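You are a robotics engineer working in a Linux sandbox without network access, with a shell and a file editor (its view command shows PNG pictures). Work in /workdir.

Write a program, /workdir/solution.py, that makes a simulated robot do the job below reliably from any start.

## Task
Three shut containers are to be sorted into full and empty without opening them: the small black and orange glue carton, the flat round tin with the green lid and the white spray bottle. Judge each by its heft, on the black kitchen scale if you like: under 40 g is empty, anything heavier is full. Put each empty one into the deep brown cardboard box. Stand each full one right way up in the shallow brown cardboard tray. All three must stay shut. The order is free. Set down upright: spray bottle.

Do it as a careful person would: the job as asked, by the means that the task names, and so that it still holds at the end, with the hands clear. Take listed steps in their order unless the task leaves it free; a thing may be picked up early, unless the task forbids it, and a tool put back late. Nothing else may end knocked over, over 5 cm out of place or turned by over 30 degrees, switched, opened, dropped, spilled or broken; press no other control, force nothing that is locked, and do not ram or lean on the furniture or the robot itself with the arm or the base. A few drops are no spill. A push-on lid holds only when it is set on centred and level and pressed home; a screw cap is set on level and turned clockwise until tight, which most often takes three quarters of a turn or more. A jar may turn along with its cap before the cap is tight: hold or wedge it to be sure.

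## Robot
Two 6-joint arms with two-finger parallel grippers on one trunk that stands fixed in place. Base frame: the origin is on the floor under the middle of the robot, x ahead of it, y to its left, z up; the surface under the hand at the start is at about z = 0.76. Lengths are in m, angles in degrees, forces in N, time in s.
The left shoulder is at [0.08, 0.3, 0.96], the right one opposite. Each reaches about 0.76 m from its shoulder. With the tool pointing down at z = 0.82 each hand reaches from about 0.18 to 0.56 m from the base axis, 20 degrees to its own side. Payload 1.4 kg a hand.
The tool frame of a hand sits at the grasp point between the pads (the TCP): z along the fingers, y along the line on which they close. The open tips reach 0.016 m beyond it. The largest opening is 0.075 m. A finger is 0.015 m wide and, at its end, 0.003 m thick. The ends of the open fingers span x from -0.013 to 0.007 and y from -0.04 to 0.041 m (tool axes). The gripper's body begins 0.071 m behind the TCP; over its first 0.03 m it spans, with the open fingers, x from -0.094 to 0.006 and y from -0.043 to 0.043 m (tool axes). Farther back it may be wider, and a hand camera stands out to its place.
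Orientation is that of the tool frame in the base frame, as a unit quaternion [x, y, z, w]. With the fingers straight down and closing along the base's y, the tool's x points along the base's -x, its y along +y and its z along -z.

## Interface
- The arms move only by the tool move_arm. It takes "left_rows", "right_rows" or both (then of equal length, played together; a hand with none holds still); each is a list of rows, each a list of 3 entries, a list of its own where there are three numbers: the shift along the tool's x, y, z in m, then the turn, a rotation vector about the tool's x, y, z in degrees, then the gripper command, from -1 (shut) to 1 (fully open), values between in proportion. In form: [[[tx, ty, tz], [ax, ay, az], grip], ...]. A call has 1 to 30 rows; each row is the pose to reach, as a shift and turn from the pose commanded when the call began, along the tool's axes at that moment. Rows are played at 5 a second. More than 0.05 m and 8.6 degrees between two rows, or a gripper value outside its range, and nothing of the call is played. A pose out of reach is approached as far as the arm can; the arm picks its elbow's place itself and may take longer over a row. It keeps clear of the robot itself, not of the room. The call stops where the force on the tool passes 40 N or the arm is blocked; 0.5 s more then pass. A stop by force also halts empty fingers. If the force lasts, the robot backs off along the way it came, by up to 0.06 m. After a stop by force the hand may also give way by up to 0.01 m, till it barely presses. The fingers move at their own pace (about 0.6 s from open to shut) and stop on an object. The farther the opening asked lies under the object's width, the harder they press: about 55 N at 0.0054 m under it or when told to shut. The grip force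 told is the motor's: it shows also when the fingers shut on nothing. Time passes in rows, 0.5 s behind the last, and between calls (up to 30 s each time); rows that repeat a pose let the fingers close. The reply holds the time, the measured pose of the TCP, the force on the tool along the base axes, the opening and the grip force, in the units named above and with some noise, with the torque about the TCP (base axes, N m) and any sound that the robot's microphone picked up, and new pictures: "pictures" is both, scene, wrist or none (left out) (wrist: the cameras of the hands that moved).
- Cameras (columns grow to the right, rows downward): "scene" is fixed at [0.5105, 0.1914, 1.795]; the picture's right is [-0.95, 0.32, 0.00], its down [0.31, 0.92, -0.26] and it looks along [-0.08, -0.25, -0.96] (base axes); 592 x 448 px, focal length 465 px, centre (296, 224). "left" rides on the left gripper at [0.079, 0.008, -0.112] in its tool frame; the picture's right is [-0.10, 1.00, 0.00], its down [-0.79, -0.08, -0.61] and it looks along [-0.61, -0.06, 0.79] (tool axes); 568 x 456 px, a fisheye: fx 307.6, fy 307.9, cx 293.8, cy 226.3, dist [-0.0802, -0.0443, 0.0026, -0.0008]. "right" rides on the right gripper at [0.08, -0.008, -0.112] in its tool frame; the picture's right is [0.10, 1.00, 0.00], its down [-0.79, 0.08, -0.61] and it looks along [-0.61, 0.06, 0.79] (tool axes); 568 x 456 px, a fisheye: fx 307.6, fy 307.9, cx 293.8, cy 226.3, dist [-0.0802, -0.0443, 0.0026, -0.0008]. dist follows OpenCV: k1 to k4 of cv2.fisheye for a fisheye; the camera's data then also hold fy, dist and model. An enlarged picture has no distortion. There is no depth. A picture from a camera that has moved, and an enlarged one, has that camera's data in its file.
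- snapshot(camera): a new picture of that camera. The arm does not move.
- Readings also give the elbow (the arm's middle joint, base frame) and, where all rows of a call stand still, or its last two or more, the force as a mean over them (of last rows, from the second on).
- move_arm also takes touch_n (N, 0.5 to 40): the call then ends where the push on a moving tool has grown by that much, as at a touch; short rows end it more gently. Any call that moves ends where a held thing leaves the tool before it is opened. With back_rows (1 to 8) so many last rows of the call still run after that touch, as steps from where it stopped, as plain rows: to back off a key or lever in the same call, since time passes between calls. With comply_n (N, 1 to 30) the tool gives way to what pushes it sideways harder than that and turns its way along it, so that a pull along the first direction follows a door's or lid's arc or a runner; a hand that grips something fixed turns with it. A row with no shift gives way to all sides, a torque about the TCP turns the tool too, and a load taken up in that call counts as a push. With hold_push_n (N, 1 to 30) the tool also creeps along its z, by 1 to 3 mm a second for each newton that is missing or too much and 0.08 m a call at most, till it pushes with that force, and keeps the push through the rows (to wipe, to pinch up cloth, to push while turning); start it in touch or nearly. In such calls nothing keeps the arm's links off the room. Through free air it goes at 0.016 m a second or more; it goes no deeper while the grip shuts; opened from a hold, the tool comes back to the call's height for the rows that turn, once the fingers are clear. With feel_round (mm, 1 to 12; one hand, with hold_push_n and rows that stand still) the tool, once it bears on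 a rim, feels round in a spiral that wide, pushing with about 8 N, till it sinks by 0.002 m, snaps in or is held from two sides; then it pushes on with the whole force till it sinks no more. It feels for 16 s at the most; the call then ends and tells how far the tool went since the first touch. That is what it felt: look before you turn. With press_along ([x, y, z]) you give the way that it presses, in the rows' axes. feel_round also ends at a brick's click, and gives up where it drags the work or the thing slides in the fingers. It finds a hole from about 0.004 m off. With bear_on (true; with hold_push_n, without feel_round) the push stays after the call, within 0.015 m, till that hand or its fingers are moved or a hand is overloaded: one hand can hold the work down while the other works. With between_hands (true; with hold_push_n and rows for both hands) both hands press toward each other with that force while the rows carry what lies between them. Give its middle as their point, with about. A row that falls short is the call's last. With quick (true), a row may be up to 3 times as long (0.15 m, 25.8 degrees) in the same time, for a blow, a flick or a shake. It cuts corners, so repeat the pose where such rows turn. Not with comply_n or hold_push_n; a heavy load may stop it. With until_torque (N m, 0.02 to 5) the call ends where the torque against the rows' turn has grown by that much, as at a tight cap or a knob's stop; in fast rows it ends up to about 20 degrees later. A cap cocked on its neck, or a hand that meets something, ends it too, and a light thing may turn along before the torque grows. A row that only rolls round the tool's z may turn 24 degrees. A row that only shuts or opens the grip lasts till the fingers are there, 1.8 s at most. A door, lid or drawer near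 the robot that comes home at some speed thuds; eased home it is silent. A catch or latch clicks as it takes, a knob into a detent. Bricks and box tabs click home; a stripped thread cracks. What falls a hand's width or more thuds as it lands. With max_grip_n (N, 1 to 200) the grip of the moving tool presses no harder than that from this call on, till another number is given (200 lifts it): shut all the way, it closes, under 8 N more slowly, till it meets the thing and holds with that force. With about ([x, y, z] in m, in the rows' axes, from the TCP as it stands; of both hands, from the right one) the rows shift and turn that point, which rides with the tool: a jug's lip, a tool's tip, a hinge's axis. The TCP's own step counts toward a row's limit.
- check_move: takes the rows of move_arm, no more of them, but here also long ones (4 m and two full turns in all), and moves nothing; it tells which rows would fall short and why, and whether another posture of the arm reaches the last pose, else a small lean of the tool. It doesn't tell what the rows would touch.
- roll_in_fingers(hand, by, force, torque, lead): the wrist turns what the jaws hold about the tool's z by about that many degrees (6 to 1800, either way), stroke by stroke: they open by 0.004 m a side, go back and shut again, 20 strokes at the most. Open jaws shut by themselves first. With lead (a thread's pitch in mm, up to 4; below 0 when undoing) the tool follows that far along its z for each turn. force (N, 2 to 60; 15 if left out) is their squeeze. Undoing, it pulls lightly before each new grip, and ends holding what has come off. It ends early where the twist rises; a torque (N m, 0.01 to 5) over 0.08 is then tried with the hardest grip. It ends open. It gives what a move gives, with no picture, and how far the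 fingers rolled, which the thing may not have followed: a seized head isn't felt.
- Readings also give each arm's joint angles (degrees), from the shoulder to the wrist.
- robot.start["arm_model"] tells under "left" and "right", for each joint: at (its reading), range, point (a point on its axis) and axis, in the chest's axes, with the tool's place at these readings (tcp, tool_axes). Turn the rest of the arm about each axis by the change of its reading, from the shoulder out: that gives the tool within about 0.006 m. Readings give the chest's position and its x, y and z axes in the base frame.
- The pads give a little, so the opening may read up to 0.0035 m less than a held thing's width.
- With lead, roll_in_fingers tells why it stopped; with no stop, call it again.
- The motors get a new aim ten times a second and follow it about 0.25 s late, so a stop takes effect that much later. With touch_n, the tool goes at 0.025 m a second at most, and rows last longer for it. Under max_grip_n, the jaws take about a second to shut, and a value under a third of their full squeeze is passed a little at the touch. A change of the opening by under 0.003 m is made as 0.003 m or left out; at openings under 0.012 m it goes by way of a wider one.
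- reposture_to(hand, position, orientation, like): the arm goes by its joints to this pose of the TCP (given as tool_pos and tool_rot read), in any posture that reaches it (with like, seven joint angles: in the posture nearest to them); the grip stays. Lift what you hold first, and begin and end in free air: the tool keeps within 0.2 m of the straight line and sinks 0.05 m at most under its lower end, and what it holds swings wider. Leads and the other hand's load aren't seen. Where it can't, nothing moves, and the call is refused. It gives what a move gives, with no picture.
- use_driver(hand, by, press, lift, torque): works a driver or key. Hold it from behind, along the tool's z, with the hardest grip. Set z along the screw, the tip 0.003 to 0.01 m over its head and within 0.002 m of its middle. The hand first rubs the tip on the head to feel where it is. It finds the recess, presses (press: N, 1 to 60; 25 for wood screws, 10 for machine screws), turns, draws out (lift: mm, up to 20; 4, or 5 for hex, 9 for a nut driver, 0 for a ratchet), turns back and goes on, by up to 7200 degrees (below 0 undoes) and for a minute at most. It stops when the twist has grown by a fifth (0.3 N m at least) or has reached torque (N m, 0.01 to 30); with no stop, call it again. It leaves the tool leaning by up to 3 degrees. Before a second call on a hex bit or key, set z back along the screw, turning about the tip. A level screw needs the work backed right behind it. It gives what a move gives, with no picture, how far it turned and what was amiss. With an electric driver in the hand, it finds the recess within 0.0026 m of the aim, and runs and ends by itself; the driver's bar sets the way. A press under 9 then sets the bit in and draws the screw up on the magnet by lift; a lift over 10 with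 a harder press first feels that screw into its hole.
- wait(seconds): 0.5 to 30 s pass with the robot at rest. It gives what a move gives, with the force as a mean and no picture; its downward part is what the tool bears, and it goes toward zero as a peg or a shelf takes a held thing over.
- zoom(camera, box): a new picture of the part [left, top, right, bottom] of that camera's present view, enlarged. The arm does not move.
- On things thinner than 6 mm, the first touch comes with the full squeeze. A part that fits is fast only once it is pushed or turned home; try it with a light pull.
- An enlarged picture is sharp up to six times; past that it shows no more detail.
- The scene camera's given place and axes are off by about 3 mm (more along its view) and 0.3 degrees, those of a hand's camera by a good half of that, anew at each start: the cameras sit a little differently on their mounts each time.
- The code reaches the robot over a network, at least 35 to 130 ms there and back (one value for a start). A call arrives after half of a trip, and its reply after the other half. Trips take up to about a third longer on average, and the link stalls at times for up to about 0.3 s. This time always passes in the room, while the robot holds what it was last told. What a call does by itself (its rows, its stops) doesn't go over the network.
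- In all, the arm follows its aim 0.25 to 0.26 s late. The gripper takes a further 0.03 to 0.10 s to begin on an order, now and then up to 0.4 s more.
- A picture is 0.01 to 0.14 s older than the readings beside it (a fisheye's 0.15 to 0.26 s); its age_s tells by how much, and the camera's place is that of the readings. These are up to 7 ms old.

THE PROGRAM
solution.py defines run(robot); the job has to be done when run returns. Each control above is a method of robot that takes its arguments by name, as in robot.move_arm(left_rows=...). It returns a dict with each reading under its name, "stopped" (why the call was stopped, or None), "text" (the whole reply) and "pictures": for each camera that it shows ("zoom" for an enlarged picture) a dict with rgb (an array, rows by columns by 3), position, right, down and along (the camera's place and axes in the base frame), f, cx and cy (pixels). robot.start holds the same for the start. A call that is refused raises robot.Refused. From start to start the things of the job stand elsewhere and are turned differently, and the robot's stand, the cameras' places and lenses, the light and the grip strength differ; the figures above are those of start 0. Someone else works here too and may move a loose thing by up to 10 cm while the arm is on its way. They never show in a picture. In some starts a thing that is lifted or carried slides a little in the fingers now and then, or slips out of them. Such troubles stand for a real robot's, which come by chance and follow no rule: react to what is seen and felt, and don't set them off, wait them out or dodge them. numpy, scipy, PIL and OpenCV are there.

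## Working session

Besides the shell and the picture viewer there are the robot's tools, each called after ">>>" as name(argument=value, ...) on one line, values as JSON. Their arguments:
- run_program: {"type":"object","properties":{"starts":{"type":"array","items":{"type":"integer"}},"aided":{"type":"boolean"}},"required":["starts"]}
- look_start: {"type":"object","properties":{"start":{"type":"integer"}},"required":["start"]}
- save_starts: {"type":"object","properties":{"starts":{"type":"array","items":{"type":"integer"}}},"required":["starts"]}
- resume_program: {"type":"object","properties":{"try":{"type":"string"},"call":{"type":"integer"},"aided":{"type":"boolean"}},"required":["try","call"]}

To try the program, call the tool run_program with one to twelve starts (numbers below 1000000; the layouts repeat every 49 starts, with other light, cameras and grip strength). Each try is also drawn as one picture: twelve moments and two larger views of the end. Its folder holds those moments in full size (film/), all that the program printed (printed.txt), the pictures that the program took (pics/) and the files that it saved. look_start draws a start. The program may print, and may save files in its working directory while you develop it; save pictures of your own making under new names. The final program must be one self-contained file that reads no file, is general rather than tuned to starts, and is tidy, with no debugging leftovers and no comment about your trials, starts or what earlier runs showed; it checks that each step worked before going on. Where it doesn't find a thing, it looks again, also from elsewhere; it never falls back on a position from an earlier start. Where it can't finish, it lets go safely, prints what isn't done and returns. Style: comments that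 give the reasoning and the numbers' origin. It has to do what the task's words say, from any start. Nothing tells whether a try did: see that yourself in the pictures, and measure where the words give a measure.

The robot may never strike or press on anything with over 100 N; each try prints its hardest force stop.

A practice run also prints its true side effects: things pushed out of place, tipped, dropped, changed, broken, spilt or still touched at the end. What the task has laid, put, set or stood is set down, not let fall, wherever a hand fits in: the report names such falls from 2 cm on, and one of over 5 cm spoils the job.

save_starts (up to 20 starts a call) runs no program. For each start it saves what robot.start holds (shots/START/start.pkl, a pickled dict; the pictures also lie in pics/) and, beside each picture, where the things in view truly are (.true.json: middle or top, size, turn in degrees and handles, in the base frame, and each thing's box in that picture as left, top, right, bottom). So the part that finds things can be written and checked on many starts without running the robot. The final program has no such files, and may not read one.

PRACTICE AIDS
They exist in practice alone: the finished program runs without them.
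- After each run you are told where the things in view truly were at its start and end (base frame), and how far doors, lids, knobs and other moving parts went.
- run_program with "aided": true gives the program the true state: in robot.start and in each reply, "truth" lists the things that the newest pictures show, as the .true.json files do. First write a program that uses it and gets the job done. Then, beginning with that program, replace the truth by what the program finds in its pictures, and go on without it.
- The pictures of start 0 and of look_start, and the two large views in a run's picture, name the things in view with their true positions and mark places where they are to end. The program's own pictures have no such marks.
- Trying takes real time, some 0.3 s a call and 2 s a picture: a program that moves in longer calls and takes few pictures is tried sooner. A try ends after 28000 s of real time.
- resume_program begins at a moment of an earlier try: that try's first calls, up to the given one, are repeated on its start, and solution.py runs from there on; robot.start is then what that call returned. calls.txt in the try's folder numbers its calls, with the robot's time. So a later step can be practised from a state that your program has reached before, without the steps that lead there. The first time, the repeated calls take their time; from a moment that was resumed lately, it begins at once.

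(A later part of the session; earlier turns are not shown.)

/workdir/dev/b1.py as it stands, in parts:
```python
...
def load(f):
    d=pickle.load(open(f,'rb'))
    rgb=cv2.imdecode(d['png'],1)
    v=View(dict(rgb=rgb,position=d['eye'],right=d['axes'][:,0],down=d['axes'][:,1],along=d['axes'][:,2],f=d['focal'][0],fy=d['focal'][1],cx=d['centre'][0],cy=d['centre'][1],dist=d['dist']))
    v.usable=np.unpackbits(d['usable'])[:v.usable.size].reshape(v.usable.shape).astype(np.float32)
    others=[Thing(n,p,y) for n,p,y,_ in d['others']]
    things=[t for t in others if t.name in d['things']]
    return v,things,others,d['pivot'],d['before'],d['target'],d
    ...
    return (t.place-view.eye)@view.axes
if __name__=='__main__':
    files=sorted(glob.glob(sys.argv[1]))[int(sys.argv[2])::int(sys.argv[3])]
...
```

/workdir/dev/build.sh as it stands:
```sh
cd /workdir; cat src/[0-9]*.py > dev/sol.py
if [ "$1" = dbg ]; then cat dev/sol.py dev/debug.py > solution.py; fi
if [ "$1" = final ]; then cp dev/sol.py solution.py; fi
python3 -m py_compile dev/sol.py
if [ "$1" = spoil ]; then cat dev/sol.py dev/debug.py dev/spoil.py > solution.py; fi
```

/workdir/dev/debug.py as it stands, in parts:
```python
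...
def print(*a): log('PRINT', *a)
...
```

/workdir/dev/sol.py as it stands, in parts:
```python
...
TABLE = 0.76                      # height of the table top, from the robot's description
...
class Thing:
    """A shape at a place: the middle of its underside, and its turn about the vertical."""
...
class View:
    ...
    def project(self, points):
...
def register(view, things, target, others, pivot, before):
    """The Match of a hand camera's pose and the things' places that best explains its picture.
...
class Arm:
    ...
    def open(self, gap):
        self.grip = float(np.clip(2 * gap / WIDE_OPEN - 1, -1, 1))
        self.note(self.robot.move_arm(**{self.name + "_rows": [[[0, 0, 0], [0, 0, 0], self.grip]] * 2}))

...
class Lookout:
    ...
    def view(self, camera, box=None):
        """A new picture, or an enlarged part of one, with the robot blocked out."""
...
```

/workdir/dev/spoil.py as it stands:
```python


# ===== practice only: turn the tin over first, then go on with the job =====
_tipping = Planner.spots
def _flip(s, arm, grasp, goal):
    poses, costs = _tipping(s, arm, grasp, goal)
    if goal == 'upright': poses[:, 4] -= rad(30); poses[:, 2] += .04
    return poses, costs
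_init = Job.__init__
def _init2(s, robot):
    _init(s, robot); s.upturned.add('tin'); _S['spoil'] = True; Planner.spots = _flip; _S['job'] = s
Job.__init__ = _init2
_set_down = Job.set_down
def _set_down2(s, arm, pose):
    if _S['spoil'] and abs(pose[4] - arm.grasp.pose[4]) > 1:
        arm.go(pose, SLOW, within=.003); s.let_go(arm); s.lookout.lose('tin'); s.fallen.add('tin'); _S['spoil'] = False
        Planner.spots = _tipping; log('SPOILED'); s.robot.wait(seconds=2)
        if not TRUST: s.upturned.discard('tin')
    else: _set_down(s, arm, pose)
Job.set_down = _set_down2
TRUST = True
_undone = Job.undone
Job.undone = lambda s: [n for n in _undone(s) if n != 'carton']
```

```bash
cd /workdir; cat src/30_arm.py
```

```text
# ---------------------------------------------------------------------------------------------
# The arms. A "pose" is (x, y, z, heading, tilt) of the TCP: the fingers close along a level
# line and point down, leaning by the tilt towards the heading. A carried thing stays upright
# as long as the tilt stays the same.
# ---------------------------------------------------------------------------------------------

SIDES = {"left": 1, "right": -1}
# Link sizes, read off robot.start["arm_model"]. Of its seven joint angles the third never moves.
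MOVING_JOINTS = [0, 1, 3, 4, 5, 6]
UPPER_ARM, FOREARM, WRIST_LINK = 0.264, np.array([0.245, 0, 0.06]), 0.074
WRIST_TO_TCP = np.array([0.044, 0, 0.1663])
# The joints' ranges, less room for the allowances below and for keeping off stretched postures.
JOINT_LOW, JOINT_HIGH = rad([-100, -60, 23, -76, 15, -113]), rad([100, 110, 168, 85, 165, 113])
RESERVE = rad(3)                   # of that room, what a move may use up once it is under way
# Measured by holding a load and by approaching one pose from both sides.
STIFFNESS = np.array([80, 80, 80, 10, 10, 10.0])                   # N m per radian
FLEX = 0.0006                      # m per N by which a loaded hand hangs lower than it is read
STICTION = rad([0.2, 0.65, 0.5, 0.5, 0.35, 0.3])
PARKED = rad([-55, -20, 60, 70, 90, 0])       # swung outwards and up, out of the scene camera's way
WIDE_OPEN = 0.075
LENS = np.array([0.08, 0, -0.112])            # the hand's camera in the tool frame
BALL = unit([way for way in itertools.product((-1, 0, 1), repeat=3) if any(way)])
# How wrong the readings may be (standard deviations): joint offsets, the tool's turn and shift,
# the base's shift, and last a turn and a shift that hold only near the present posture.
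ERROR_SIZES = np.r_[rad([1, 1, 1, 2, 2, 2]), rad([2] * 3), [0.008] * 3, [0.01] * 3,
                    rad([0.4] * 3), [0.002] * 3]


class Trouble(Exception):
    """A step did not go as planned; the job goes on from a fresh look."""


def arm_base(side):
    return np.array([0.06, 0.3 * side, 0.96])


def forward(side, joints):
    """TCP, tool axes, and points along the arm (shoulder, elbow, forearm's end, wrist, its motor)."""
    q = np.moveaxis(joints, -1, 0)
    plane = turn(2, -side * q[0])
    shoulder = arm_base(side) + 0.02 * plane[..., 0]
    elbow = shoulder + UPPER_ARM * (plane @ turn(1, q[1]))[..., 2]
    forearm = plane @ turn(1, q[1] + q[2] - np.pi / 2)
    knuckle, link = elbow + forearm @ FOREARM, forearm @ turn(1, q[3])
    wrist = knuckle + WRIST_LINK * link[..., 0]
    axes = link @ turn(2, side * (q[4] - np.pi / 2)) @ turn(0, -side * q[5]) @ turn(1, np.pi / 2)
    points = np.stack([shoulder, elbow, knuckle, wrist, wrist + 0.045 * link[..., 2]], axis=-2)
    return wrist + axes @ WRIST_TO_TCP, axes, points


def inverse(side, tcp, axes):
    """Joint angles for TCP places and tool axes, elbow up.

    Where the arm is up to a centimetre too short it reaches as far as it can; beyond that, NaN.
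    """
    wrist = tcp - axes @ WRIST_TO_TCP - arm_base(side)
    swing = np.arctan2(wrist[..., 1], wrist[..., 0])
    local = turn(2, -swing) @ axes
    yaw = np.arcsin(local[..., 1, 2].clip(-1, 1))
    pitch = np.arctan2(-local[..., 2, 2], local[..., 0, 2])
    rest = turn(2, -yaw) @ turn(1, -pitch) @ local
    out = np.hypot(wrist[..., 0], wrist[..., 1]) - 0.02 - WRIST_LINK * np.cos(pitch)
    up = wrist[..., 2] + WRIST_LINK * np.sin(pitch)
    fore = norm(FOREARM)
    cosine = (out ** 2 + up ** 2 - UPPER_ARM ** 2 - fore ** 2) / (2 * UPPER_ARM * fore)
    bend = np.where(np.hypot(out, up) < UPPER_ARM + fore + 0.01, np.arccos(cosine.clip(-1, 0.99)), np.nan)
    shoulder = np.arctan2(out, up) - np.arctan2(fore * np.sin(bend), UPPER_ARM + fore * np.cos(bend))
    elbow = bend + np.arctan2(FOREARM[2], FOREARM[0])
    return np.stack([-side * swing, shoulder, elbow, pitch - shoulder - elbow + np.pi / 2,
                     np.pi / 2 + side * yaw, -side * np.arctan2(rest[..., 2, 1], rest[..., 1, 1])], axis=-1)


def pose_axes(poses):
    return turn(2, poses[..., 3]) @ turn(1, np.pi - poses[..., 4])


def raised(poses, by):
    return poses + np.multiply.outer(by, [0, 0, 1, 0, 0])


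def finger_outline(gap):
    """Corners of both fingers in the tool frame: three-cornered plates that thicken to the root."""
    levels = [(0.016, -0.013, 0.003), (0, -0.027, 0.008), (-0.025, -0.05, 0.015), (-0.05, -0.095, 0.028)]
    return [np.array([(x, side * (gap / 2 + y), z) for z, back, thick in levels
                      for x in (0.007, back) for y in (0, thick)]) for side in (1, -1)]


@functools.cache
def hand_balls(gap):
    """The hand as balls (x, y, z, radius) in the tool frame, sized from pictures of it."""
    balls = []
    for z, back, thick in [(0.0145, -0.013, 0.003), (0.007, -0.021, 0.006), (-0.002, -0.029, 0.009),
                           (-0.013, -0.039, 0.012), (-0.026, -0.051, 0.016), (-0.042, -0.08, 0.026)]:
        r = thick / 2
        for x in np.linspace(0.007 - r, back + r, 2 + int((0.007 - back) / (0.005 + thick))):
            balls += [(x, side * (gap / 2 + r), z, r) for side in (1, -1)]
    balls += [(x, y, -0.066, 0.012) for x in np.linspace(-0.084, -0.004, 6)
              for y in np.linspace(-0.036, 0.036, 5)]                                   # racks
    balls += [(x, y, -0.093, 0.022) for x in (-0.074, -0.044, -0.014) for y in (-0.022, 0, 0.022)]
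    balls += [(-0.044, 0, z, 0.035) for z in (-0.12, -0.145)]                           # wrist
    balls += [(x, 0, -0.125, 0.012) for x in (0.01, 0.03, 0.05)] + [(0.085, 0, -0.12, 0.026)]  # camera
    return np.array(balls)


class Arm:
    """One arm: its readings, what is known of their errors, and moves that allow for soft joints."""

    def __init__(self, robot, name):
        self.robot, self.name, self.side = robot, name, SIDES[name]
        self.errors, self.doubt = np.zeros(21), np.diag(ERROR_SIZES ** 2)
        self.looked_from = None        # joints at the last look with the hand's camera
        self.grasp = None              # how it holds a thing, if it does
        self.way_out = None            # a pose to back off to, while the hand is at a thing
        self.load = 0.0                # the weight that the commands allow for
        self.trim = np.zeros(6)        # and what they add to that, learnt on the way
        self.grip = 1.0
        self.note(robot.start)
        self.command, self.lead = self.joints, np.zeros(6)

    def note(self, reply):
        self.joints = rad(np.array(reply[self.name + "_joint angles"])[MOVING_JOINTS])
        self.tcp = np.array(reply[self.name + "_tool_pos"])
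        self.axes = Rotation.from_quat(reply[self.name + "_tool_rot"]).as_matrix()
        self.gap = reply[self.name + "_finger_gap"]
        exact = inverse(self.side, self.tcp, self.axes)     # the pose is read finer than the angles
        if np.all(abs(exact - self.joints) < rad(0.3)):
            self.joints = exact

    def truly(self, joints, errors=None):
        """Where the TCP, the tool's axes and the arm really are at these readings."""
        e = self.errors if errors is None else errors
        tcp, axes, points = forward(self.side, joints + e[:6])
        shift = e[12:15] + e[18:] - FLEX * self.load * UP
        return tcp + axes @ e[9:12] + shift, axes @ rotation(e[6:9] + e[15:18]), points + shift

    def joints_for(self, poses, slack=0.0):
        """The readings at which the hand really is in these poses; NaN where it can't be."""
        e, slack = self.errors, max(slack, RESERVE if self.grasp else 0.0)
        axes = pose_axes(poses) @ rotation(e[6:9] + e[15:18]).T
        shift = e[12:15] + e[18:] - FLEX * self.load * UP
        joints = inverse(self.side, poses[..., :3] - shift - axes @ e[9:12], axes) - e[:6]
        within = np.all((joints > JOINT_LOW - slack) & (joints < JOINT_HIGH + slack), axis=-1, keepdims=True)
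        return np.where(within, joints, np.nan)

    def pose(self):
        tcp, axes, _ = self.truly(self.joints)
        heading = np.arctan2(-axes[0, 1], axes[1, 1])
        return np.r_[tcp, heading, np.arctan2(axes[:, 2] @ turn(2, heading)[:, 0], -axes[2, 2])]

    def bodies(self, whole):
        """Corners of the convex pieces that cover the hand in pictures, or the `whole` arm."""
        tcp, axes, links = self.truly(self.joints)
        pieces = [*finger_outline(self.gap), block(-0.097, 0.009, -0.048, 0.048, -0.1, -0.056)]
        pieces = [tcp + (corners + 0.003 * unit(corners - corners.mean(axis=0))) @ axes.T for corners in pieces]
        if whole:
            rods = [(*links[k:k + 2], 0.055) for k in range(4)]
            rods += [(links[3], tcp + axes @ [-0.044, 0, -0.09], 0.05),
                     (tcp + axes @ [0, 0, -0.125], tcp + axes @ [0.09, 0, -0.12], 0.026)]
            pieces += [np.vstack([a + radius * BALL, b + radius * BALL]) for a, b, radius in rods]
        return pieces

    def expect(self):
        """Before a look: how the errors act on the hand's pose here, and that pose's covariance."""
        if self.looked_from is not None:
            # The local errors fade over some 30 degrees of joint travel.
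            kept = np.exp(-norm(self.joints - self.looked_from) / rad(30))
            fade = np.r_[np.ones(15), np.full(6, kept)]
            self.errors = self.errors * fade
            self.doubt = self.doubt * np.outer(fade, fade) + np.diag((1 - fade ** 2) * ERROR_SIZES ** 2)
        self.looked_from = self.joints
        tcp, axes, _ = self.truly(self.joints)
        nudged = [self.truly(self.joints, self.errors + nudge) for nudge in np.eye(21) * 1e-5]
        effect = np.array([np.r_[rotation_vector(a @ axes.T), p - tcp] for p, a, _ in nudged]).T / 1e-5
        return effect, effect @ self.doubt @ effect.T

    def learn(self, effect, before, change, after):
        """Kalman update: a look has moved the hand's pose by `change` and shrunk its covariance."""
        gain = self.doubt @ effect.T @ np.linalg.inv(before)
        self.errors = self.errors + gain @ change
        self.doubt = self.doubt - gain @ (before - after) @ gain.T

    def sag(self, joints):
        """How far each joint gives under one newton hanging from the TCP."""
        height = forward(self.side, joints)[0][..., 2]
        lever = np.stack([forward(self.side, joints + nudge)[0][..., 2] - height
                          for nudge in np.eye(6) * 1e-5], axis=-1) / 1e-5
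        return -lever / STIFFNESS

    def check(self, reply):
        """Note what a move has led to, and raise Trouble if it was stopped or the thing is gone."""
        self.note(reply)
        stopped = reply["stopped"] or ""
        # That stop halts the fingers too, so then their opening doesn't show the loss.
        slipped = self.holds() and (self.gap < self.grasp.width / 2 or "left the tool" in stopped)
        if slipped:
            self.grasp.slipped = True
        if slipped or stopped:
            self.bear(0.0 if slipped else self.load)
            self.anchor(self.joints - self.load * self.sag(self.joints))      # a stop changes the command
            raise Trouble(f"the {self.grasp.held.name} has slipped out" if slipped
                          else f"the {self.name} arm was {stopped}")

    def holds(self):
        return self.grasp is not None and not self.grasp.slipped

    def bear(self, load):
        self.load, self.trim = load, np.zeros(6)

    def play(self, commands, strides):
        """Command a path in joint space at so many metres a row, starting and ending softly."""
        commands = np.vstack([self.command, commands])
        tcp, axes, _ = forward(self.side, commands)
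        turned = norm(rotation_vector(axes[1:] @ np.swapaxes(axes[:-1], 1, 2)), axis=1)
        # 3.3 radians to the metre keep a 4 cm stride under the limit of 8.6 degrees a row.
        steps = np.maximum(norm(np.diff(tcp, axis=0), axis=1), turned / 3.3)
        way = np.r_[0, np.cumsum(steps / strides + 1e-9)]
        count = int(way[-1]) + 3
        pace = np.minimum(1, np.minimum(np.arange(1, count + 1), np.arange(count, 0, -1)) / 2.9)
        marks = np.r_[np.cumsum(pace) / pace.sum() * way[-1], way[-1]]
        stations = np.stack([np.interp(marks, way, angles) for angles in commands.T], axis=1)
        for part in np.array_split(stations, -(-len(stations) // 30)):
            origin, frame, _ = forward(self.side, self.command)
            tcp, axes, _ = forward(self.side, part)
            rows = [[shift.tolist(), np.degrees(spin).tolist(), self.grip]
                    for shift, spin in zip((tcp - origin) @ frame, rotation_vector(frame.T @ axes))]
            reply = self.robot.move_arm(**{self.name + "_rows": rows})
            self.command = part[-1]
            self.check(reply)

    def creep(self, joints, learning=0.5):
        """One short step with a heavy thing in hand; what it misses by is made up in the next.

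        Under 7 N the hand hangs some 8 cm and 15 degrees below its command. move_arm takes such a
        lag for a blockage and then lets the load sink, so these steps go by the joints instead.
        """
        friction = STICTION * (1 + 0.07 * self.load)          # it grows by half under 7 N
        self.lead = friction * np.clip((joints - self.joints) / rad(0.3), -1, 1)
        self.check(self.anchor(joints + self.lead + self.trim - self.load * self.sag(joints)))
        self.trim = self.trim + learning * (joints - self.joints)

    def follow(self, path, strides, trim=0.0):
        """Follow a joint path, leading each joint by its stiction."""
        path = np.atleast_2d(path)
        if np.isnan(path).any():
            raise Trouble(f"the {self.name} arm can't reach along its way")
        if self.load:
            for joints in path:
                self.creep(joints)
                if norm(forward(self.side, joints)[0] - self.tcp) > 0.03:
                    self.bear(self.load)
                    raise Trouble(f"the {self.grasp.held.name} has met something")
        else:
            leans = [np.zeros(6)]
            for move in np.diff(np.vstack([self.joints, path]), axis=0):
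                leans.append(np.clip(leans[-1] + move / rad(0.2), -1, 1))
            self.lead = STICTION * leans[-1]
            self.play(path + STICTION * leans[1:] + trim, strides)

    def heft(self):
        """The weight that hangs from the hand, judged by how far the joints have given way."""
        sag, given = self.sag(self.joints) / STICTION, (self.joints - self.command + self.lead) / STICTION
        return sag @ given / (sag @ sag)

    def relax(self):
        """Hand the load over to what it stands on, by drawing the command back to where the hand is."""
        steps = np.linspace(self.command, self.joints, 2 + int(self.load / 2))[1:]
        self.bear(0.0)
        for joints in steps:
            self.check(self.anchor(joints))

    def way_to(self, start, end):
        """Poses on the straight line; the heading turns by way of the arm's own direction."""
        ends = np.array([start, end])
        share = np.linspace(0, 1, 2 + int(max(norm(end[:3] - start[:3]) / 0.012,
                                              abs(wrap(end[3] - start[3])) / 0.1)))
        poses = start + np.outer(share, end - start)
        bearing = np.arctan2(*(poses[:, :2] - arm_base(self.side)[:2]).T[::-1])
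        poses[:, 3] = bearing + np.interp(share, [0, 1], wrap(ends[:, 3] - bearing[[0, -1]]))
        return poses

    def go(self, pose, stride, within=None, tries=3):
        """Go straight to a pose and, if asked, correct until the TCP is that near. Returns the miss."""
        path = self.joints_for(self.way_to(self.pose(), pose)[1:], RESERVE)
        self.follow(path, stride)
        trim = 0.0
        for _ in range(tries if within else 0):
            if norm(self.pose()[:3] - pose[:3]) < within:
                break
            trim = trim + 0.5 * (path[-1] - self.joints)
            self.follow(path[-1], stride, trim)
        return self.pose()[:3] - pose[:3]

    def open(self, gap):
        self.grip = float(np.clip(2 * gap / WIDE_OPEN - 1, -1, 1))
        self.note(self.robot.move_arm(**{self.name + "_rows": [[[0, 0, 0], [0, 0, 0], self.grip]] * 2}))

    def shut(self, force):
        self.grip = -1.0
        self.note(self.robot.move_arm(**{self.name + "_rows": [[[0, 0, 0], [0, 0, 0], -1]] * 4},
                                      max_grip_n=force))

    def anchor(self, joints):
        """Give an absolute command; the relative rows after it then count from a known pose."""
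        tcp, axes, _ = forward(self.side, joints)
        reply = self.robot.reposture_to(hand=self.name, position=tcp.tolist(),
                                        orientation=Rotation.from_matrix(axes).as_quat().tolist(),
                                        like=np.insert(np.degrees(joints), 2, 0).tolist())
        self.note(reply)
        self.command = joints
        return reply
```

```bash
cd /workdir; cat src/40_plan.py
```

```text
# ---------------------------------------------------------------------------------------------
# Planning
# ---------------------------------------------------------------------------------------------

FIXTURES = ("box", "tray", "scale")
CONTAINERS = ("carton", "tin", "bottle")
# The carton is light card and gets little; the full bottle hangs on friction alone and gets all.
GRIP_FORCE = {"carton": 8, "tin": 22, "bottle": 70}
CLUTTER_HEIGHT = 0.08              # other things on the table (card holders, cups) are lower
CARRY_MARGIN = 0.018               # the place of a thing in hand is known to a centimetre or so
# By its height and width an upturned tin topples right way up once it is tipped by 74 degrees.
# Just over the table the hand can lean 45 degrees either way, which leaves little more than that.
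TIP_OVER = rad(85)
TRUNK = [Thing(name, [0, 0, 0], 0, Shape([Part(block(*size))])) for name, size in
         (("chest", (-0.08, 0.15, -0.385, 0.385, 0.8, 0.9)), ("mast", (-0.03, 0.09, -0.05, 0.05, 0.9, 1.8)))]
# How widely to keep off things, in the order in which it is tried: a factor on all margins, and
# extra berths. The bottle tips at under a newton; the box's rim would only flex at a graze.
MARGINS = ((1, {"bottle": 0.01}), (0.5, {"bottle": 0.01}), (0.5, {}), (0.2, {}), (0.2, {"box": -0.005}))


def carried_along(pose, before, after):
    """A pose that keeps its place relative to a thing whose known place has changed."""
    return np.r_[after.world(before.local(pose[:3])), pose[3] + wrap(after.yaw - before.yaw), pose[4]]


class Grasp:
    """A way to take a thing: the pose, the way there, the openings, and how the thing then hangs."""

    def __init__(self, thing, spot, tips, heading, tilt, width, gap, cost, square=True, deeper=0.0):
        """The fingertips reach down to `tips` over the thing's foot, either side of `spot` in it.

        `square`: the pads close on flat sides, which turns the thing into line with them.
        """
        axes = pose_axes(np.array([0, 0, 0, heading, tilt]))
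        pad = axes @ [-0.003, 0, 0.009] - deeper * turn(2, heading)[:, 0]
        lowest = (finger_outline(0)[0][:4] @ axes[2]).min()
        tcp = thing.world([*spot, tips]) - [pad[0], pad[1], lowest]
        self.pose = np.r_[tcp, heading, tilt]
        # Flat things are taken from straight above, a tall one along the fingers but never from below.
        self.back = np.r_[np.maximum(-0.075 * axes[:, 2], [-1, -1, 0]) if tips > 0.1 else 0.06 * UP, 0, 0]
        self.width, self.gap, self.cost, self.square = width, gap, cost, square
        self.release = min(gap, width + (0.035 if tips > 0.1 else 0.012))
        yaw = thing.yaw - heading
        aligned = np.pi * round(yaw / np.pi) if square else yaw
        offset = turn(2, -heading) @ (thing.world([*spot, 0]) - tcp) - turn(2, aligned) @ [*spot, 0]
        self.held = Thing(thing.name, offset, aligned, thing.shape)
        self.taken, self.route, self.slipped = thing, None, False
        self.swing = 0.9 * deeper      # held beyond its axis, a tall thing swings its foot out that far

    def follow(self, thing):
        """Shift the grasp to the thing as it has been seen anew."""
        self.back[:3] = turn(2, thing.yaw - self.taken.yaw) @ self.back[:3]
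        self.pose, self.taken = carried_along(self.pose, self.taken, thing), thing

    def closed_at(self, pose):
        """The fingers centre the thing between them, but the rest of a miss stays in the hold."""
        miss = (pose - self.pose)[:3] @ turn(2, self.pose[3])
        self.held, self.pose = self.held.moved([self.swing - miss[0], 0, -miss[2]]), pose

    def backed_off(self, pose):
        """Where the opened hand goes from this pose to get clear of the thing."""
        return pose + np.r_[turn(2, pose[3] - self.pose[3]) @ self.back[:3], 0, 0]

    def thing_at(self, pose):
        return Thing(self.held.name, pose[:3] + turn(2, pose[3]) @ self.held.place,
                     pose[3] + self.held.yaw, self.held.shape)

    def pose_for(self, places, headings):
        """The poses that put the held thing at these places."""
        return np.c_[places - turn(2, headings) @ self.held.place, headings,
                     np.full(len(headings), self.pose[4])]

    def held_points(self):
        """Points all over the held thing, in the tool frame."""
        return self.held.world(self.held.shape.skin) @ turn(1, np.pi - self.pose[4])


def grasps_for(thing, side):
    """Ways to take a thing, with a cost that prefers a forgiving grasp and an easy posture."""
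    bearing = np.arctan2(*(thing.place - arm_base(side))[1::-1])
    around = bearing + rad(np.arange(-100, 101, 10))
    if thing.name == "carton":
        # High up and across its width: that leaves the hand's wide part above the deep box's rim.
        for flip, tilt, gap in itertools.product((0, np.pi), range(-30, 51, 10), (WIDE_OPEN, 0.052)):
            yield Grasp(thing, (-0.002, 0), 0.009, thing.yaw + flip, rad(tilt), 0.034, gap,
                        abs(tilt) / 50 + (gap < WIDE_OPEN))
    elif thing.name == "tin":
        # The lid is wider than the body, so the pads must come down over its skirt.
        for heading, tilt in itertools.product(around, (10, 18, 25, 31, 38, 45)):
            yield Grasp(thing, (0, 0), 0.003, heading, rad(tilt), 0.066, WIDE_OPEN,
                        abs(heading - bearing) + abs(tilt - 25) / 50, square=False)
    else:
        # By the head's flat sides, over the neck and well behind the trigger: it then hangs plumb.
        for flip, skew, tilt, deeper in itertools.product((0, np.pi), (0, -10, 10, -20, 20, -28, 28),
                                                          (35, 48, 60, 75, 88), (0.008, 0)):
            yield Grasp(thing, (0, 0), 0.234, thing.yaw + flip + rad(skew), rad(tilt), 0.024, WIDE_OPEN,
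                        abs(skew) / 12 + abs(tilt - 60) / 50 + 0.3 * (not deeper), deeper=deeper)
        # Where the arm can't line up with the head, the round collar can be taken from the side.
        # Pointing a little upwards keeps the fingers' sloping backs under the head's tail.
        for heading, tilt, gap in itertools.product(around, (100, 110), (0.075, 0.06, 0.05)):
            yield Grasp(thing, (0, 0), 0.191, heading, rad(tilt), 0.0324, gap, 4 - 10 * gap, square=False)


def strain(joints):
    """A cost for postures near the joints' limits, where corrections would run out of room."""
    spare = np.minimum(joints - JOINT_LOW, JOINT_HIGH - joints).min(axis=(-1, -2))
    return np.maximum(0, 1 - spare / rad(20)) ** 2 * 3


class Planner:
    """Collision-free moves among the known things."""

    def __init__(self, things):
        self.things = things
        self.first_seen = {}
        self.care, self.berths = MARGINS[0]
        self.random = np.random.default_rng(0)
        self.tried = []                # (name, pose) of the grasps begun so far
        self.missed = []               # things, as they were last known before they went missing

    def last_known(self):
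        return {thing.name: thing for thing in [*self.missed, *self.things.values()]}

    def chart(self):
        """Only the ground between the job's things is known to be table, and free of clutter."""
        self.first_seen = self.things | self.first_seen
        things = [*self.first_seen.values(), *self.last_known().values()]
        footprints = np.vstack([thing.world(thing.shape.corners)[:, :2] for thing in things])
        self.free = ConvexHull(np.vstack([footprints, (0, 0.7), (0, -0.7)])).equations
        # A box may overhang the table's edge, but its middle can't.
        self.resting = np.vstack([thing.place + ring(0.025, 0.025, 0, count=8) for thing in things])[:, :2]
        self.table = ConvexHull(self.resting).equations

    def under(self, place):
        """The fixture that a thing at this place stands in or on, or None."""
        for name in FIXTURES:
            fixture = self.things.get(name)
            if fixture and np.all(abs(fixture.local(place)[:2]) < fixture.shape.corners.max(axis=0)[:2]):
                return fixture
        return None

    def level(self, place):
        fixture = self.under(place)
        return TABLE + (fixture.shape.parts[0].corners[:, 2].max() if fixture else 0)

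    def settled(self, thing):
        """The thing as it would stand on what is under it."""
        return thing.moved((self.level(thing.place) - thing.place[2]) * UP)

    def clearance(self, arm, joints, gap, grasp=None, ground=None, ignore=None):
        """For each row of joints, how far the arm and what it holds keep from everything.

        `ground` is the place at which the hand works: there the fingertips and the held thing
        may come down to the surface.
        """
        balls = hand_balls(gap)
        low = balls[:, 2] > 0
        slack = np.full(len(balls), 0.07)       # the things are sure to have a hand's room about them
        if grasp:
            held = grasp.held_points()
            balls = np.vstack([balls, np.c_[held, np.zeros(len(held))]])
            low, slack = np.r_[low, np.ones(len(held), bool)], np.r_[slack, np.full(len(held), 0.025)]
            ignore = grasp.held.name
        shape = joints.shape[:-1]
        joints = joints.reshape(-1, 6)
        result = np.full(len(joints), -1.0)
        valid = ~np.isnan(joints).any(axis=1)
        tcp, axes, links = arm.truly(joints[valid])
        forearm = links[:, 1:2] + (links[:, 2:3] - links[:, 1:2]) * np.linspace(0.4, 1, 5)[:, None]
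        points = np.concatenate([tcp[:, None] + balls[:, :3] @ np.swapaxes(axes, 1, 2),
                                 forearm, links[:, 3:]], axis=1)
        radius = np.r_[balls[:, 3], np.full(7, 0.045)]
        low, slack = np.r_[low, np.zeros(7, bool)], np.r_[slack, np.full(7, 0.07)]
        support = None if ground is None else self.under(ground)
        room = points[..., 2] - (TABLE if ground is None else self.level(ground) - 0.1 * low)
        room = np.minimum(room, np.maximum(points[..., 2] - TABLE - CLUTTER_HEIGHT,
                                           inside_by(self.free, points) + slack))
        for thing in [*TRUNK, *self.last_known().values()]:      # what is missing may still be there
            if thing.name != ignore:
                berth = self.berths.get(thing.name, 0)
                room = np.minimum(room, thing.distance(points, bare=thing is support) - berth)
        result[valid] = (room - radius).min(axis=1)
        return result.reshape(shape)

    def route(self, arm, goal):
        """A joint path for the empty hand, with as wide a margin as there is one with."""
        paths = (self.grow_route(arm, goal, 0.025 * care) for care in (1, 0.5, 0.2) if care >= self.care)
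        return next((path for path in paths if path is not None), None)

    def grow_route(self, arm, goal, margin):
        """Free ways grow from both ends towards random postures until they meet."""
        ends = np.array([arm.joints, goal])
        end_room, end_tcp = self.clearance(arm, ends, arm.gap), forward(arm.side, ends)[0]

        def free_part(a, b):
            path = np.linspace(a, b, 2 + int(abs(b - a).max() / rad(2)))
            # Near its ends the path need only be as free as the ends themselves.
            away = norm(forward(arm.side, path)[0][:, None] - end_tcp, axis=2)
            need = np.minimum(margin, (end_room - 0.003 + 0.15 * away).min(axis=1))
            blocked = self.clearance(arm, path, arm.gap) < need
            return (path[:int(0.7 * blocked.argmax())], False) if blocked.any() else (path, True)

        high = np.array([np.r_[q[0], PARKED[1:3], q[3:]] for q in ends])
        aims = [ends.mean(axis=0), (ends + high).mean(axis=0) / 2, high[1], high[0]]
        for k in range(150):
            towards_high = ends[k % 2] + self.random.random() * (high[k % 2] - ends[k % 2])
            aims.append(np.clip(towards_high + self.random.normal(0, 0.25, 6), JOINT_LOW, JOINT_HIGH))
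        trees = [[ends[:1]], [ends[1:]]]
        for aim in aims:
            met = True
            for tree in trees:
                way = min(tree, key=lambda way: norm(way[-1] - aim))
                more, arrived = free_part(way[-1], aim)
                tree.append(np.vstack([way, more]))
                met &= arrived
            if met:
                path = np.vstack([trees[0][-1], trees[1][-1][::-1]])
                for _ in range(12):                   # cut off detours
                    i, j = np.sort(self.random.choice(len(path), 2, replace=False))
                    cut, arrived = free_part(path[i], path[j])
                    path = np.vstack([path[:i], cut, path[j + 1:]]) if arrived else path
                return path
        return None

    def vantage(self, arm, target, distance, headings=(0, 20, -20, 45, -45), margin=0.03):
        """A path to where the hand's camera sees the target from that far, beyond the fingertips."""
        bearing = np.arctan2(*(target - arm_base(arm.side))[1::-1])
        for heading, tilt in itertools.product(headings, (5, 15, 25, 35, 45)):
            pose = np.r_[0, 0, 0, bearing + rad(heading), rad(tilt)]
            # 18 degrees off the tool's axis the camera has the widest free view.
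            seen = LENS + distance * np.array([-np.sin(rad(18)), 0, np.cos(rad(18))])
            pose[:3] = target - pose_axes(pose) @ seen
            joints = arm.joints_for(pose)
            if self.clearance(arm, joints, arm.gap) > margin:
                path = self.route(arm, joints)
                if path is not None:
                    return path
        return None

    def takes(self, arm, thing):
        """The grasps that this arm can make, best first."""
        grasps, result = list(grasps_for(thing, arm.side)), []
        ways = arm.joints_for(np.array([[g.pose + share * g.back for share in np.linspace(0, 1, 5)]
                                        + [raised(g.pose, 0.03)] for g in grasps]))
        for grasp, joints in zip(grasps, ways):
            # The thing is still there, so a grasp that was begun at the same pose has failed.
            failures = sum(name == thing.name and norm(pose[:3] - grasp.pose[:3]) < 0.02
                           and norm(wrap(pose[3:] - grasp.pose[3:])) < rad(15) for name, pose in self.tried)
            # The elbow is straight at 14 degrees; near there its friction reads as a large force.
            if np.isnan(joints).any() or joints[:, 2].min() < rad(21 + 9 * self.care) or failures >= 3:
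                continue
            room = self.clearance(arm, joints, grasp.gap, ground=thing.place, ignore=thing.name).min()
            # The thing itself: with open fingers on the way in, and with nearly shut ones.
            checks = [(grasp.gap, share) for share in np.linspace(0, 0.6, 6)]
            checks += [] if grasp.square else [(grasp.width + 0.006, 0)]
            fits = min((thing.distance((grasp.pose + share * grasp.back)[:3]
                                       + hand_balls(gap)[:, :3] @ pose_axes(grasp.pose).T)
                        - hand_balls(gap)[:, 3]).min() for gap, share in checks)
            if room > 0.007 * self.care and fits > 0.002:
                lens = (grasp.pose + grasp.back / 2)[:3] + pose_axes(grasp.pose) @ LENS
                blind = any(other.hides(grasp.pose[None, :3], lens)[0]
                            for other in self.things.values() if other.name != thing.name)
                grasp.cost += (100 * max(0, 0.02 - room) + 200 * max(0, 0.004 - fits) + strain(joints)
                               + failures + 2 * blind)
                result.append(grasp)
        return sorted(result, key=lambda grasp: grasp.cost)

    def spots(self, arm, grasp, goal):
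        """Poses that set the held thing down at the goal, and how much each is disliked."""
        if goal not in FIXTURES:
            places = np.array([(x, y, TABLE) for x in np.arange(0.25, 0.7, 0.03)
                               for y in np.arange(-0.3, 0.31, 0.03)])
            places = places[(inside_by(self.table, places) > 0.01) & [not self.under(p) for p in places]]
            costs = 8 * norm(places[:, :2] - [0.42, 0], axis=1)       # both arms reach there with ease
            headings = rad(np.arange(0, 360, 20))
        else:
            fixture = self.things[goal]
            xs, ys = {"scale": ((0, 0.015, 0.03), (-0.02, 0, 0.02)), "box": ((-0.03, 0, 0.03), (0,)),
                      "tray": (np.arange(-0.07, 0.071, 0.01), (-0.028, 0, 0.028))}[goal]
            local = np.array([(x, y, 0) for x in xs for y in ys])
            places = fixture.world(local)
            places[:, 2] = self.level(fixture.place)
            costs = 10 * abs(local[:, 1]) + 5 * abs(local[:, 0])
            if goal == "tray":      # at one end, to leave room; a tall thing at the far one
                costs -= 25 * abs(local[:, 0])
                costs -= 60 * (grasp.held.shape.height - 0.05) * (norm(places[:, :2], axis=1) - norm(fixture.place[:2]))
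            headings = fixture.yaw - grasp.held.yaw + rad(np.arange(0, 360, 15))
        count = len(places)
        places, costs = np.repeat(places, len(headings), axis=0), np.repeat(costs, len(headings))
        poses = grasp.pose_for(places, np.tile(headings, count))
        if goal == "scale":         # wholly on the platform, clear of the display
            corners = grasp.held.world(grasp.held.shape.corners)
            corners = fixture.local(poses[:, None, :3] + corners @ np.swapaxes(turn(2, poses[:, 3]), 1, 2))
            on = np.all((corners[..., :2] > [-0.06, -0.08]) & (corners[..., :2] < [0.105, 0.08]), axis=(1, 2))
            poses, costs = poses[on], costs[on]
        if goal == "upright":       # on its rim, from where it falls 35 mm onwards
            poses[:, :3] -= 0.018 * turn(2, poses[:, 3])[..., 0]
            poses[:, 4] -= TIP_OVER
            poses[:, 2] = TABLE - (grasp.held_points() @ pose_axes(poses)[:, 2].T).min(axis=0)
        return poses, costs

    def carry(self, arm, grasp, start, end):
        """The lowest way from one pose to another: up, across over the table, and down."""
        foot = -grasp.held.place[2]
        margin = CARRY_MARGIN * self.care / 3
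        across = unit((end - start)[1::-1] * [-1, 1])
        # What slips should land on the table, whose edge faces the robot.
        edge = min(start[0], end[0], self.resting[:, 0].min()) - 0.005 - 0.2 * (1 - self.care)
        for height in TABLE + foot + np.array([0.056, 0.08, 0.112, 0.14, 0.18]):
            up, over = (np.r_[pose[:2], height, pose[3:]] for pose in (start, end))
            if np.isnan(arm.joints_for(up)).any():      # at full stretch it can only rise by coming nearer
                up[:2] += 0.35 * (height - start[2]) * unit(arm_base(arm.side)[:2] - start[:2])
                rise = arm.joints_for(arm.way_to(start, up)[1:])
                if self.clearance(arm, rise, grasp.width, grasp, grasp.thing_at(start).place).min() < margin:
                    continue
            if np.isnan(arm.joints_for(np.vstack([arm.way_to(start, up), arm.way_to(over, end)]))).any():
                continue
            # Beside a wall the ends may be tight, but they must be free above what is below them.
            ends = self.clearance(arm, arm.joints_for(np.array([up, over, raised(up, -0.012), raised(over, -0.012)])),
                                  grasp.width, grasp)
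            if ends[:2].min() < margin or ends.min() < 0:
                continue
            for aside in (0, 0.04, -0.04, 0.08, -0.08, 0.13, -0.13, 0.19, -0.19):
                way = arm.way_to(up, over)
                way[:, :2] += np.outer(np.sin(np.linspace(0, np.pi, len(way))), aside * across)
                joints = arm.joints_for(way)
                if np.isnan(joints).any() or abs(np.diff(joints, axis=0)).max() > 0.35 or way[:, 0].min() < edge:
                    continue
                need = np.minimum(*(ends[k] - 0.002 + 0.2 * norm((way - way[-k])[:, :2], axis=1) for k in (0, 1)))
                need = np.minimum(CARRY_MARGIN, need)       # a graze on the way could hook a light box
                if all(np.all(self.clearance(arm, joints[rows], grasp.width, grasp) >= need[rows])
                       for rows in (np.s_[2::5], np.s_[:])):      # a coarse pass first saves time
                    return way
        return None

    def lowered(self, arm, grasp, way):
        """The same way, but at each point only as high as what lies near it calls for."""
        # Trying 6 mm lower than it is to go allows for a thing that has slid in the fingers.
        trials = raised(way[:, None], -0.006 * np.arange(2, 26))
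        free = self.clearance(arm, arm.joints_for(trials), grasp.width, grasp) > CARRY_MARGIN
        drop = 0.006 * np.cumprod(free, axis=1).sum(axis=1)
        apart = norm(way[:, None, :2] - way[:, :2], axis=2)
        return raised(way, -(drop + 0.6 * apart).min(axis=1))        # rising in time, at about 30 degrees

    def delivery(self, arm, grasp, start, goal, then=None):
        """Where and by which way to set the held thing down: (cost, pose, way across), or None.

        `then` can turn a spot down by the thing as it would stand there.
        """
        poses, costs = self.spots(arm, grasp, goal)
        joints = arm.joints_for(np.stack([raised(poses, dz) for dz in (0, 0.02, 0.045)] + [poses + grasp.back], axis=1))
        costs = costs + strain(joints) + 0.3 * abs(joints[:, 0, 5] - arm.joints_for(start, 1)[5])
        able = np.argsort(costs)[:min(400, np.isfinite(costs).sum())]       # NaN is sorted last
        if not len(able):
            return None
        poses, joints, costs = poses[able], joints[able], costs[able]
        ground = grasp.thing_at(poses[0]).place
        room = np.minimum(self.clearance(arm, joints[:, :3], grasp.release, grasp, ground).min(axis=1),
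                          self.clearance(arm, joints[:, 3], grasp.release, None, ground, grasp.held.name))
        wanted = 0.035 if goal == "table" else 0.02
        costs += 200 * np.maximum(0, wanted - room)
        order = [k for k in np.argsort(costs) if room[k] > 0.005 * self.care]
        for k in order[:2] + order[2:60:6]:
            way = self.carry(arm, grasp, start, poses[k])
            if way is not None and (then is None or then(grasp.thing_at(poses[k]))):
                return costs[k] + 10 * (way[0, 2] - poses[k, 2]), poses[k], way
        return None

    def transfer(self, arm, thing, goal, then=None, choices=3):
        """The best grasp by which this arm can bring a thing to the goal: (cost, grasp), or None."""
        plans, tried = [], set()
        for grasp in self.takes(arm, thing):
            # Grasps that hold the thing alike can be delivered alike.
            kind = (grasp.pose[4], grasp.width, round(np.cos(grasp.held.yaw), 1) * (thing.shape.period > 0))
            if kind not in tried:
                tried.add(kind)
                delivery = self.delivery(arm, grasp, grasp.pose, goal, then)
                grasp.route = delivery and self.route(arm, arm.joints_for(grasp.pose + grasp.back))
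                if grasp.route is not None:
                    plans.append((grasp.cost + delivery[0], grasp))
                if len(plans) == choices:
                    break
        return min(plans, key=lambda plan: plan[0], default=None)

    def onward(self, arm, goal):
        """A test of whether that arm could take a thing on to the goal from where it is set down."""
        answers = {}

        def test(thing):
            key = (*thing.place.round(2), round(thing.yaw, 1) * (thing.shape.period > 0))
            if key not in answers and sum(not a for a in answers.values()) < 6:    # else it's hopeless
                answers[key] = self.transfer(arm, thing, goal, choices=1) is not None
            return answers.get(key, False)
        return test

    def plan(self, arms, thing, goal):
        """(arm, grasp, goal, then) of the next move: to the goal, or to within the other arm's reach."""
        direct = [(plan, arm) for arm in arms if (plan := self.transfer(arm, thing, goal))]
        if direct:
            (_, grasp), arm = min(direct, key=lambda option: option[0][0])
            return arm, grasp, goal, None
        finisher = min(arms, key=lambda arm: norm(self.things.get(goal, thing).place - arm_base(arm.side)))
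        for arm in sorted(arms, key=lambda arm: arm is finisher):
            plan = self.transfer(arm, thing, "table", self.onward(finisher, goal), choices=1)
            if plan:
                return arm, plan[1], "table", self.onward(finisher, goal)
        return None
```

```bash
cd /workdir; sh dev/build.sh final; cat dev/t1.py; sed -n 1,25p dev/b1.py; cat dev/ed.py; ls runs | tail -30; ls runs/032_start1 | head -80 | tr '\n' ' '
```

```text
from b1 import *
np.set_printoptions(precision=2)
ref={}
for k in (0,1): ref|=pickle.load(open(f'/tmp/ref_{k}.pkl','rb'))
tiles=[];rows=[]
for f in sorted(ref):
    v,things,others,pivot,before,target,d=load(f)
    if target!='tin': continue
    s1,v.eye,v.axes,ff,ch=ref[f]; t=[Thing(*a) for a in ff if a[0]=='tin'][0]
    if support(v,t,others)[0]<.5: continue
    P=t.world(np.vstack([ring(r,r,0.019,count=16) for r in (.008,.016,.022)])); sh=v.shows(P,[o for o in others if o.name!='tin'])
    if sh.mean()<.5: continue
    c=sample(v.colour,v.project(P[sh]))
    rows.append((f[17:-4],*np.percentile(c[:,1],[20,50,80]),np.median(c[:,0]),np.median(c[:,2])))
    u=v.project(t.place+[0,0,.01]).astype(int); im=cv2.copyMakeBorder(v.rgb,90,90,90,90,0)[u[1]+20:u[1]+160,u[0]:u[0]+180]; tiles.append(im[...,::-1])
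R=np.array([r[1:] for r in rows]); print(len(R)); print(R.min(0),R.mean(0),R.max(0))
o=np.argsort(-R[:,1])[:14]
for k in o: print(rows[k][0],R[k])
cv2.imwrite('/tmp/m.png',np.vstack([np.hstack([tiles[k] for k in o[j:j+7]]) for j in (0,7)]))
import sys, pickle, glob, time
from sol import *
np.set_printoptions(precision=1,suppress=True,linewidth=200)
def load(f):
    d=pickle.load(open(f,'rb'))
    rgb=cv2.imdecode(d['png'],1)
    v=View(dict(rgb=rgb,position=d['eye'],right=d['axes'][:,0],down=d['axes'][:,1],along=d['axes'][:,2],f=d['focal'][0],fy=d['focal'][1],cx=d['centre'][0],cy=d['centre'][1],dist=d['dist']))
    v.usable=np.unpackbits(d['usable'])[:v.usable.size].reshape(v.usable.shape).astype(np.float32)
    others=[Thing(n,p,y) for n,p,y,_ in d['others']]
    things=[t for t in others if t.name in d['things']]
    return v,things,others,d['pivot'],d['before'],d['target'],d
def draw(view,things,f):
    im = cv2.resize(np.ascontiguousarray(view.rgb[..., ::-1]), None, fx=1.5, fy=1.5, interpolation=cv2.INTER_CUBIC)
    for t in things:
        for u in view.project(visible_edges(view, t, things)[0][:, 0]): cv2.circle(im, (int(u[0] * 1.5), int(u[1] * 1.5)), 1, (255, 0, 255), -1)
    cv2.imwrite(f,im)
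def score_of(view,fitted,others,target):
    return sum((b-.3)*s*(1+(t.name==target)) for t in fitted for b,s in [support(view,t,others)])
def heavy(v,things,others,pivot,before,target,n=30):
    rng=np.random.default_rng(0); best=None
    starts=[np.zeros(6)]+list(rng.multivariate_normal(np.zeros(6),before*2.0,n))
    for k,c in enumerate(starts):
        tr=copy.copy(v); tr.shift(c,pivot)
        le=[0.008 if t.name==target else 0.002 for t in things]
        fitted,ch,after=fit(tr,things,le,others,(20,14,10,6,4,3,2) if k%2==0 else (10,6,4,3,2),(pivot+c[3:],before,c))
def sub(f,a,b,n=1):
    f='/workdir/src/'+f if '/' not in f else f
    s=open(f).read(); assert s.count(a)>=1,(f,a); open(f,'w').write(s.replace(a,b) if n==0 else s.replace(a,b,n))
def between(f,a,b,new):
    f='/workdir/src/'+f if '/' not in f else f
    s=open(f).read(); i=s.index(a); j=s.index(b,i) if b else len(s); open(f,'w').write(s[:i]+new+s[j:])
H,S,V,D,A,P,L,J='00_head.py 10_shapes.py 20_vision.py 25_display.py 30_arm.py 40_plan.py 45_lookout.py 50_job.py'.split()
030_start13
030_start22
030_start23
030_start24
030_start27
030_start28
030_start30
030_start31
030_start32
030_start33
030_start34
030_start6
031_start35
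031_start36
031_start37
031_start39
031_start40
031_start41
031_start42
031_start43
031_start44
031_start45
031_start46
031_start48
032_start1
032_start13
032_start17
032_start22
032_start5
032_start7
L021.pkl L023.pkl L025.pkl L030.pkl L032.pkl L034.pkl L040.pkl L043.pkl L056.pkl L063.pkl L066.pkl L087.pkl L090.pkl L111.pkl L114.pkl L121.pkl L130.pkl L132.pkl L135.pkl L140.pkl L143.pkl L159.pkl L166.pkl L169.pkl L176.pkl L185.pkl L191.pkl L194.pkl L255.pkl calls.txt film film.png log.txt o019_scene.jpg o021_left.jpg o023_left.jpg o025_left.jpg o030_right.jpg o032_right.jpg o034_right.jpg o037_scene.jpg o040_left.jpg o043_left.jpg o049_scene.jpg o056_left.jpg o060_scene.jpg o063_right.jpg o066_right.jpg o073_scene.jpg o084_scene.jpg o087_right.jpg o090_right.jpg o097_scene.jpg o108_scene.jpg o111_right.jpg o114_right.jpg o120_scene.jpg o121_right.jpg o130_right.jpg o132_right.jpg o135_right.jpg o138_scene.jpg o140_right.jpg o143_right.jpg o151_scene.jpg o159_right.jpg o163_scene.jpg o166_left.jpg o169_left.jpg o175_scene.jpg o176_left.jpg o185_left.jpg o188_scene.jpg o191_left.jpg o194_left.jpg o240_scene.jpg o255_left.jpg o259_scene.jpg pics printed.txt 
```

```bash
cd /workdir/dev; export OMP_NUM_THREADS=1 OPENBLAS_NUM_THREADS=1; cat > u1.py <<'EOF'
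from b1 import *
part=int(sys.argv[1]); out={}
files=sorted(glob.glob('/workdir/runs/*/L*.pkl'))
for f in files[part::2]:
    d=pickle.load(open(f,'rb'))
    if d['target']!='tin': continue
    v,things,others,pivot,before,target,d=load(f)
    m=register(v,things,target,others,pivot,before)
    t=[(t,b) for t,b in zip(m.things,m.borne) if t.name=='tin']
    if not t: continue
    out[f]=(m.view.eye,m.view.axes,t[0][0].place,t[0][1],d['truth'].get('tin'))
pickle.dump(out,open(f'/tmp/tin_{part}.pkl','wb')); print(len(out))
EOF
ls /workdir/runs/*/L*.pkl | wc -l
(python3 u1.py 0 & python3 u1.py 1; wait)
```

```text
558
96
108
```

```bash
cd /workdir/dev; export OMP_NUM_THREADS=1 OPENBLAS_NUM_THREADS=1; cat > u2.py <<'EOF'
from b1 import *
np.set_printoptions(precision=2)
R={}
for k in (0,1): R|=pickle.load(open(f'/tmp/tin_{k}.pkl','rb'))
def get(f):
    v,things,others,pivot,before,target,d=load(f); v.eye,v.axes,p,b,tr=R[f]
    return v,Thing('tin',p,0),others,b,tr
def label(f):
    tr=R[f][4]
    if tr is None: return None
    lv=[TABLE,TABLE+.004,TABLE+.018]
    return min(abs(tr[1][2]-l) for l in lv)>.003
if __name__=='__main__':
    tiles=[]
    for f in sorted(R):
        if label(f) is False: continue
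        v,t,others,b,tr=get(f)
        u=v.project(t.place+[0,0,.01]).astype(int); im=cv2.copyMakeBorder(v.rgb,120,120,120,120,0)[u[1]+30:u[1]+210,u[0]+10:u[0]+230][...,::-1].copy()
        cv2.putText(im,f[14:-4].replace('_start','s')+' %.2f'%b,(2,12),0,.42,(255,255,0),1); tiles.append(im)
        print(f[14:],label(f),'%.2f'%b, tr and tr[1])
    while len(tiles)%6: tiles.append(tiles[0]*0)
    cv2.imwrite('/tmp/m.png',np.vstack([np.hstack(tiles[j:j+6]) for j in range(0,len(tiles),6)]))
EOF
python3 u2.py | tail -50 | cut -c1-70
```

```text
032_start22/L148.pkl False 1.00 [ 0.48 -0.42  0.78]
032_start22/L163.pkl False 0.92 [ 0.42 -0.01  0.76]
032_start22/L170.pkl False 1.00 [ 0.42 -0.01  0.76]
032_start22/L173.pkl False 1.00 [ 0.42 -0.01  0.76]
032_start22/L188.pkl False 0.97 [0.5  0.35 0.76]
032_start5/L040.pkl False 0.95 [ 0.6  -0.05  0.76]
032_start5/L043.pkl False 0.98 [ 0.6  -0.05  0.76]
032_start5/L058.pkl False 0.90 [ 0.48 -0.01  0.76]
032_start5/L065.pkl False 0.96 [ 0.48 -0.01  0.76]
032_start5/L068.pkl False 0.96 [ 0.48 -0.01  0.76]
032_start5/L087.pkl True 0.90 [0.52 0.07 0.75]
032_start5/L090.pkl True 0.78 [0.52 0.07 0.75]
032_start5/L112.pkl False 0.94 [0.51 0.04 0.76]
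032_start5/L115.pkl False 0.97 [0.51 0.04 0.76]
032_start5/L131.pkl False 1.00 [ 0.53 -0.47  0.78]
032_start5/L136.pkl False 0.98 [ 0.53 -0.47  0.78]
032_start5/L143.pkl False 1.00 [ 0.53 -0.47  0.78]
032_start5/L146.pkl False 1.00 [ 0.53 -0.47  0.78]
032_start5/L161.pkl False 0.88 [ 0.48 -0.01  0.76]
032_start5/L168.pkl False 1.00 [ 0.48 -0.01  0.76]
032_start5/L171.pkl False 0.94 [ 0.48 -0.01  0.76]
032_start5/L185.pkl False 0.96 [0.46 0.25 0.76]
032_start7/L141.pkl False 1.00 [0.55 0.   0.76]
032_start7/L144.pkl False 1.00 [0.55 0.   0.76]
032_start7/L170.pkl True 0.76 [0.56 0.17 0.79]
032_start7/L173.pkl True 0.90 [0.56 0.17 0.79]
032_start7/L191.pkl True 0.76 [0.56 0.17 0.79]
032_start7/L194.pkl True 0.79 [0.56 0.17 0.79]
032_start7/L212.pkl True 0.85 [0.51 0.15 0.75]
032_start7/L215.pkl True 0.81 [0.51 0.15 0.75]
032_start7/L236.pkl False 0.86 [0.48 0.07 0.76]
032_start7/L239.pkl False 0.95 [0.48 0.07 0.76]
032_start7/L253.pkl False 0.96 [0.48 0.07 0.76]
032_start7/L256.pkl False 0.98 [0.48 0.07 0.76]
032_start7/L275.pkl False 0.97 [0.48 0.07 0.76]
032_start7/L278.pkl False 0.95 [0.48 0.07 0.76]
032_start7/L309.pkl False 0.97 [0.48 0.06 0.76]
032_start7/L312.pkl False 1.00 [0.48 0.06 0.76]
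032_start7/L327.pkl False 1.00 [ 0.48 -0.42  0.78]
032_start7/L332.pkl False 0.92 [ 0.48 -0.42  0.78]
032_start7/L338.pkl False 1.00 [ 0.48 -0.42  0.78]
032_start7/L341.pkl False 1.00 [ 0.48 -0.42  0.78]
032_start7/L355.pkl False 1.00 [ 0.47 -0.42  0.78]
032_start7/L358.pkl False 1.00 [ 0.47 -0.42  0.78]
032_start7/L372.pkl False 0.90 [ 0.46 -0.01  0.76]
032_start7/L379.pkl False 1.00 [ 0.46 -0.01  0.76]
032_start7/L382.pkl False 0.94 [ 0.46 -0.01  0.76]
032_start7/L398.pkl False 0.99 [0.46 0.01 0.76]
032_start7/L401.pkl False 0.98 [0.46 0.01 0.76]
032_start7/L416.pkl False 0.97 [0.53 0.28 0.76]
```

View /tmp/m.png

```text
read_image /tmp/m.png failed: ret.returncode=1, ret.stderr=b'convert: the picture is 1320x6120 pixels; each side may be at most 4096\n'
```

```bash
cd /workdir/dev; export OMP_NUM_THREADS=1 OPENBLAS_NUM_THREADS=1; sed -i 's/return min(abs(tr\[1\]\[2\]-l) for l in lv)>.003/return bool(min(abs(tr[1][2]-l) for l in lv)>.003)/' u2.py; python3 u2.py | cut -c1-70 | wc -l
```

```text
19
```

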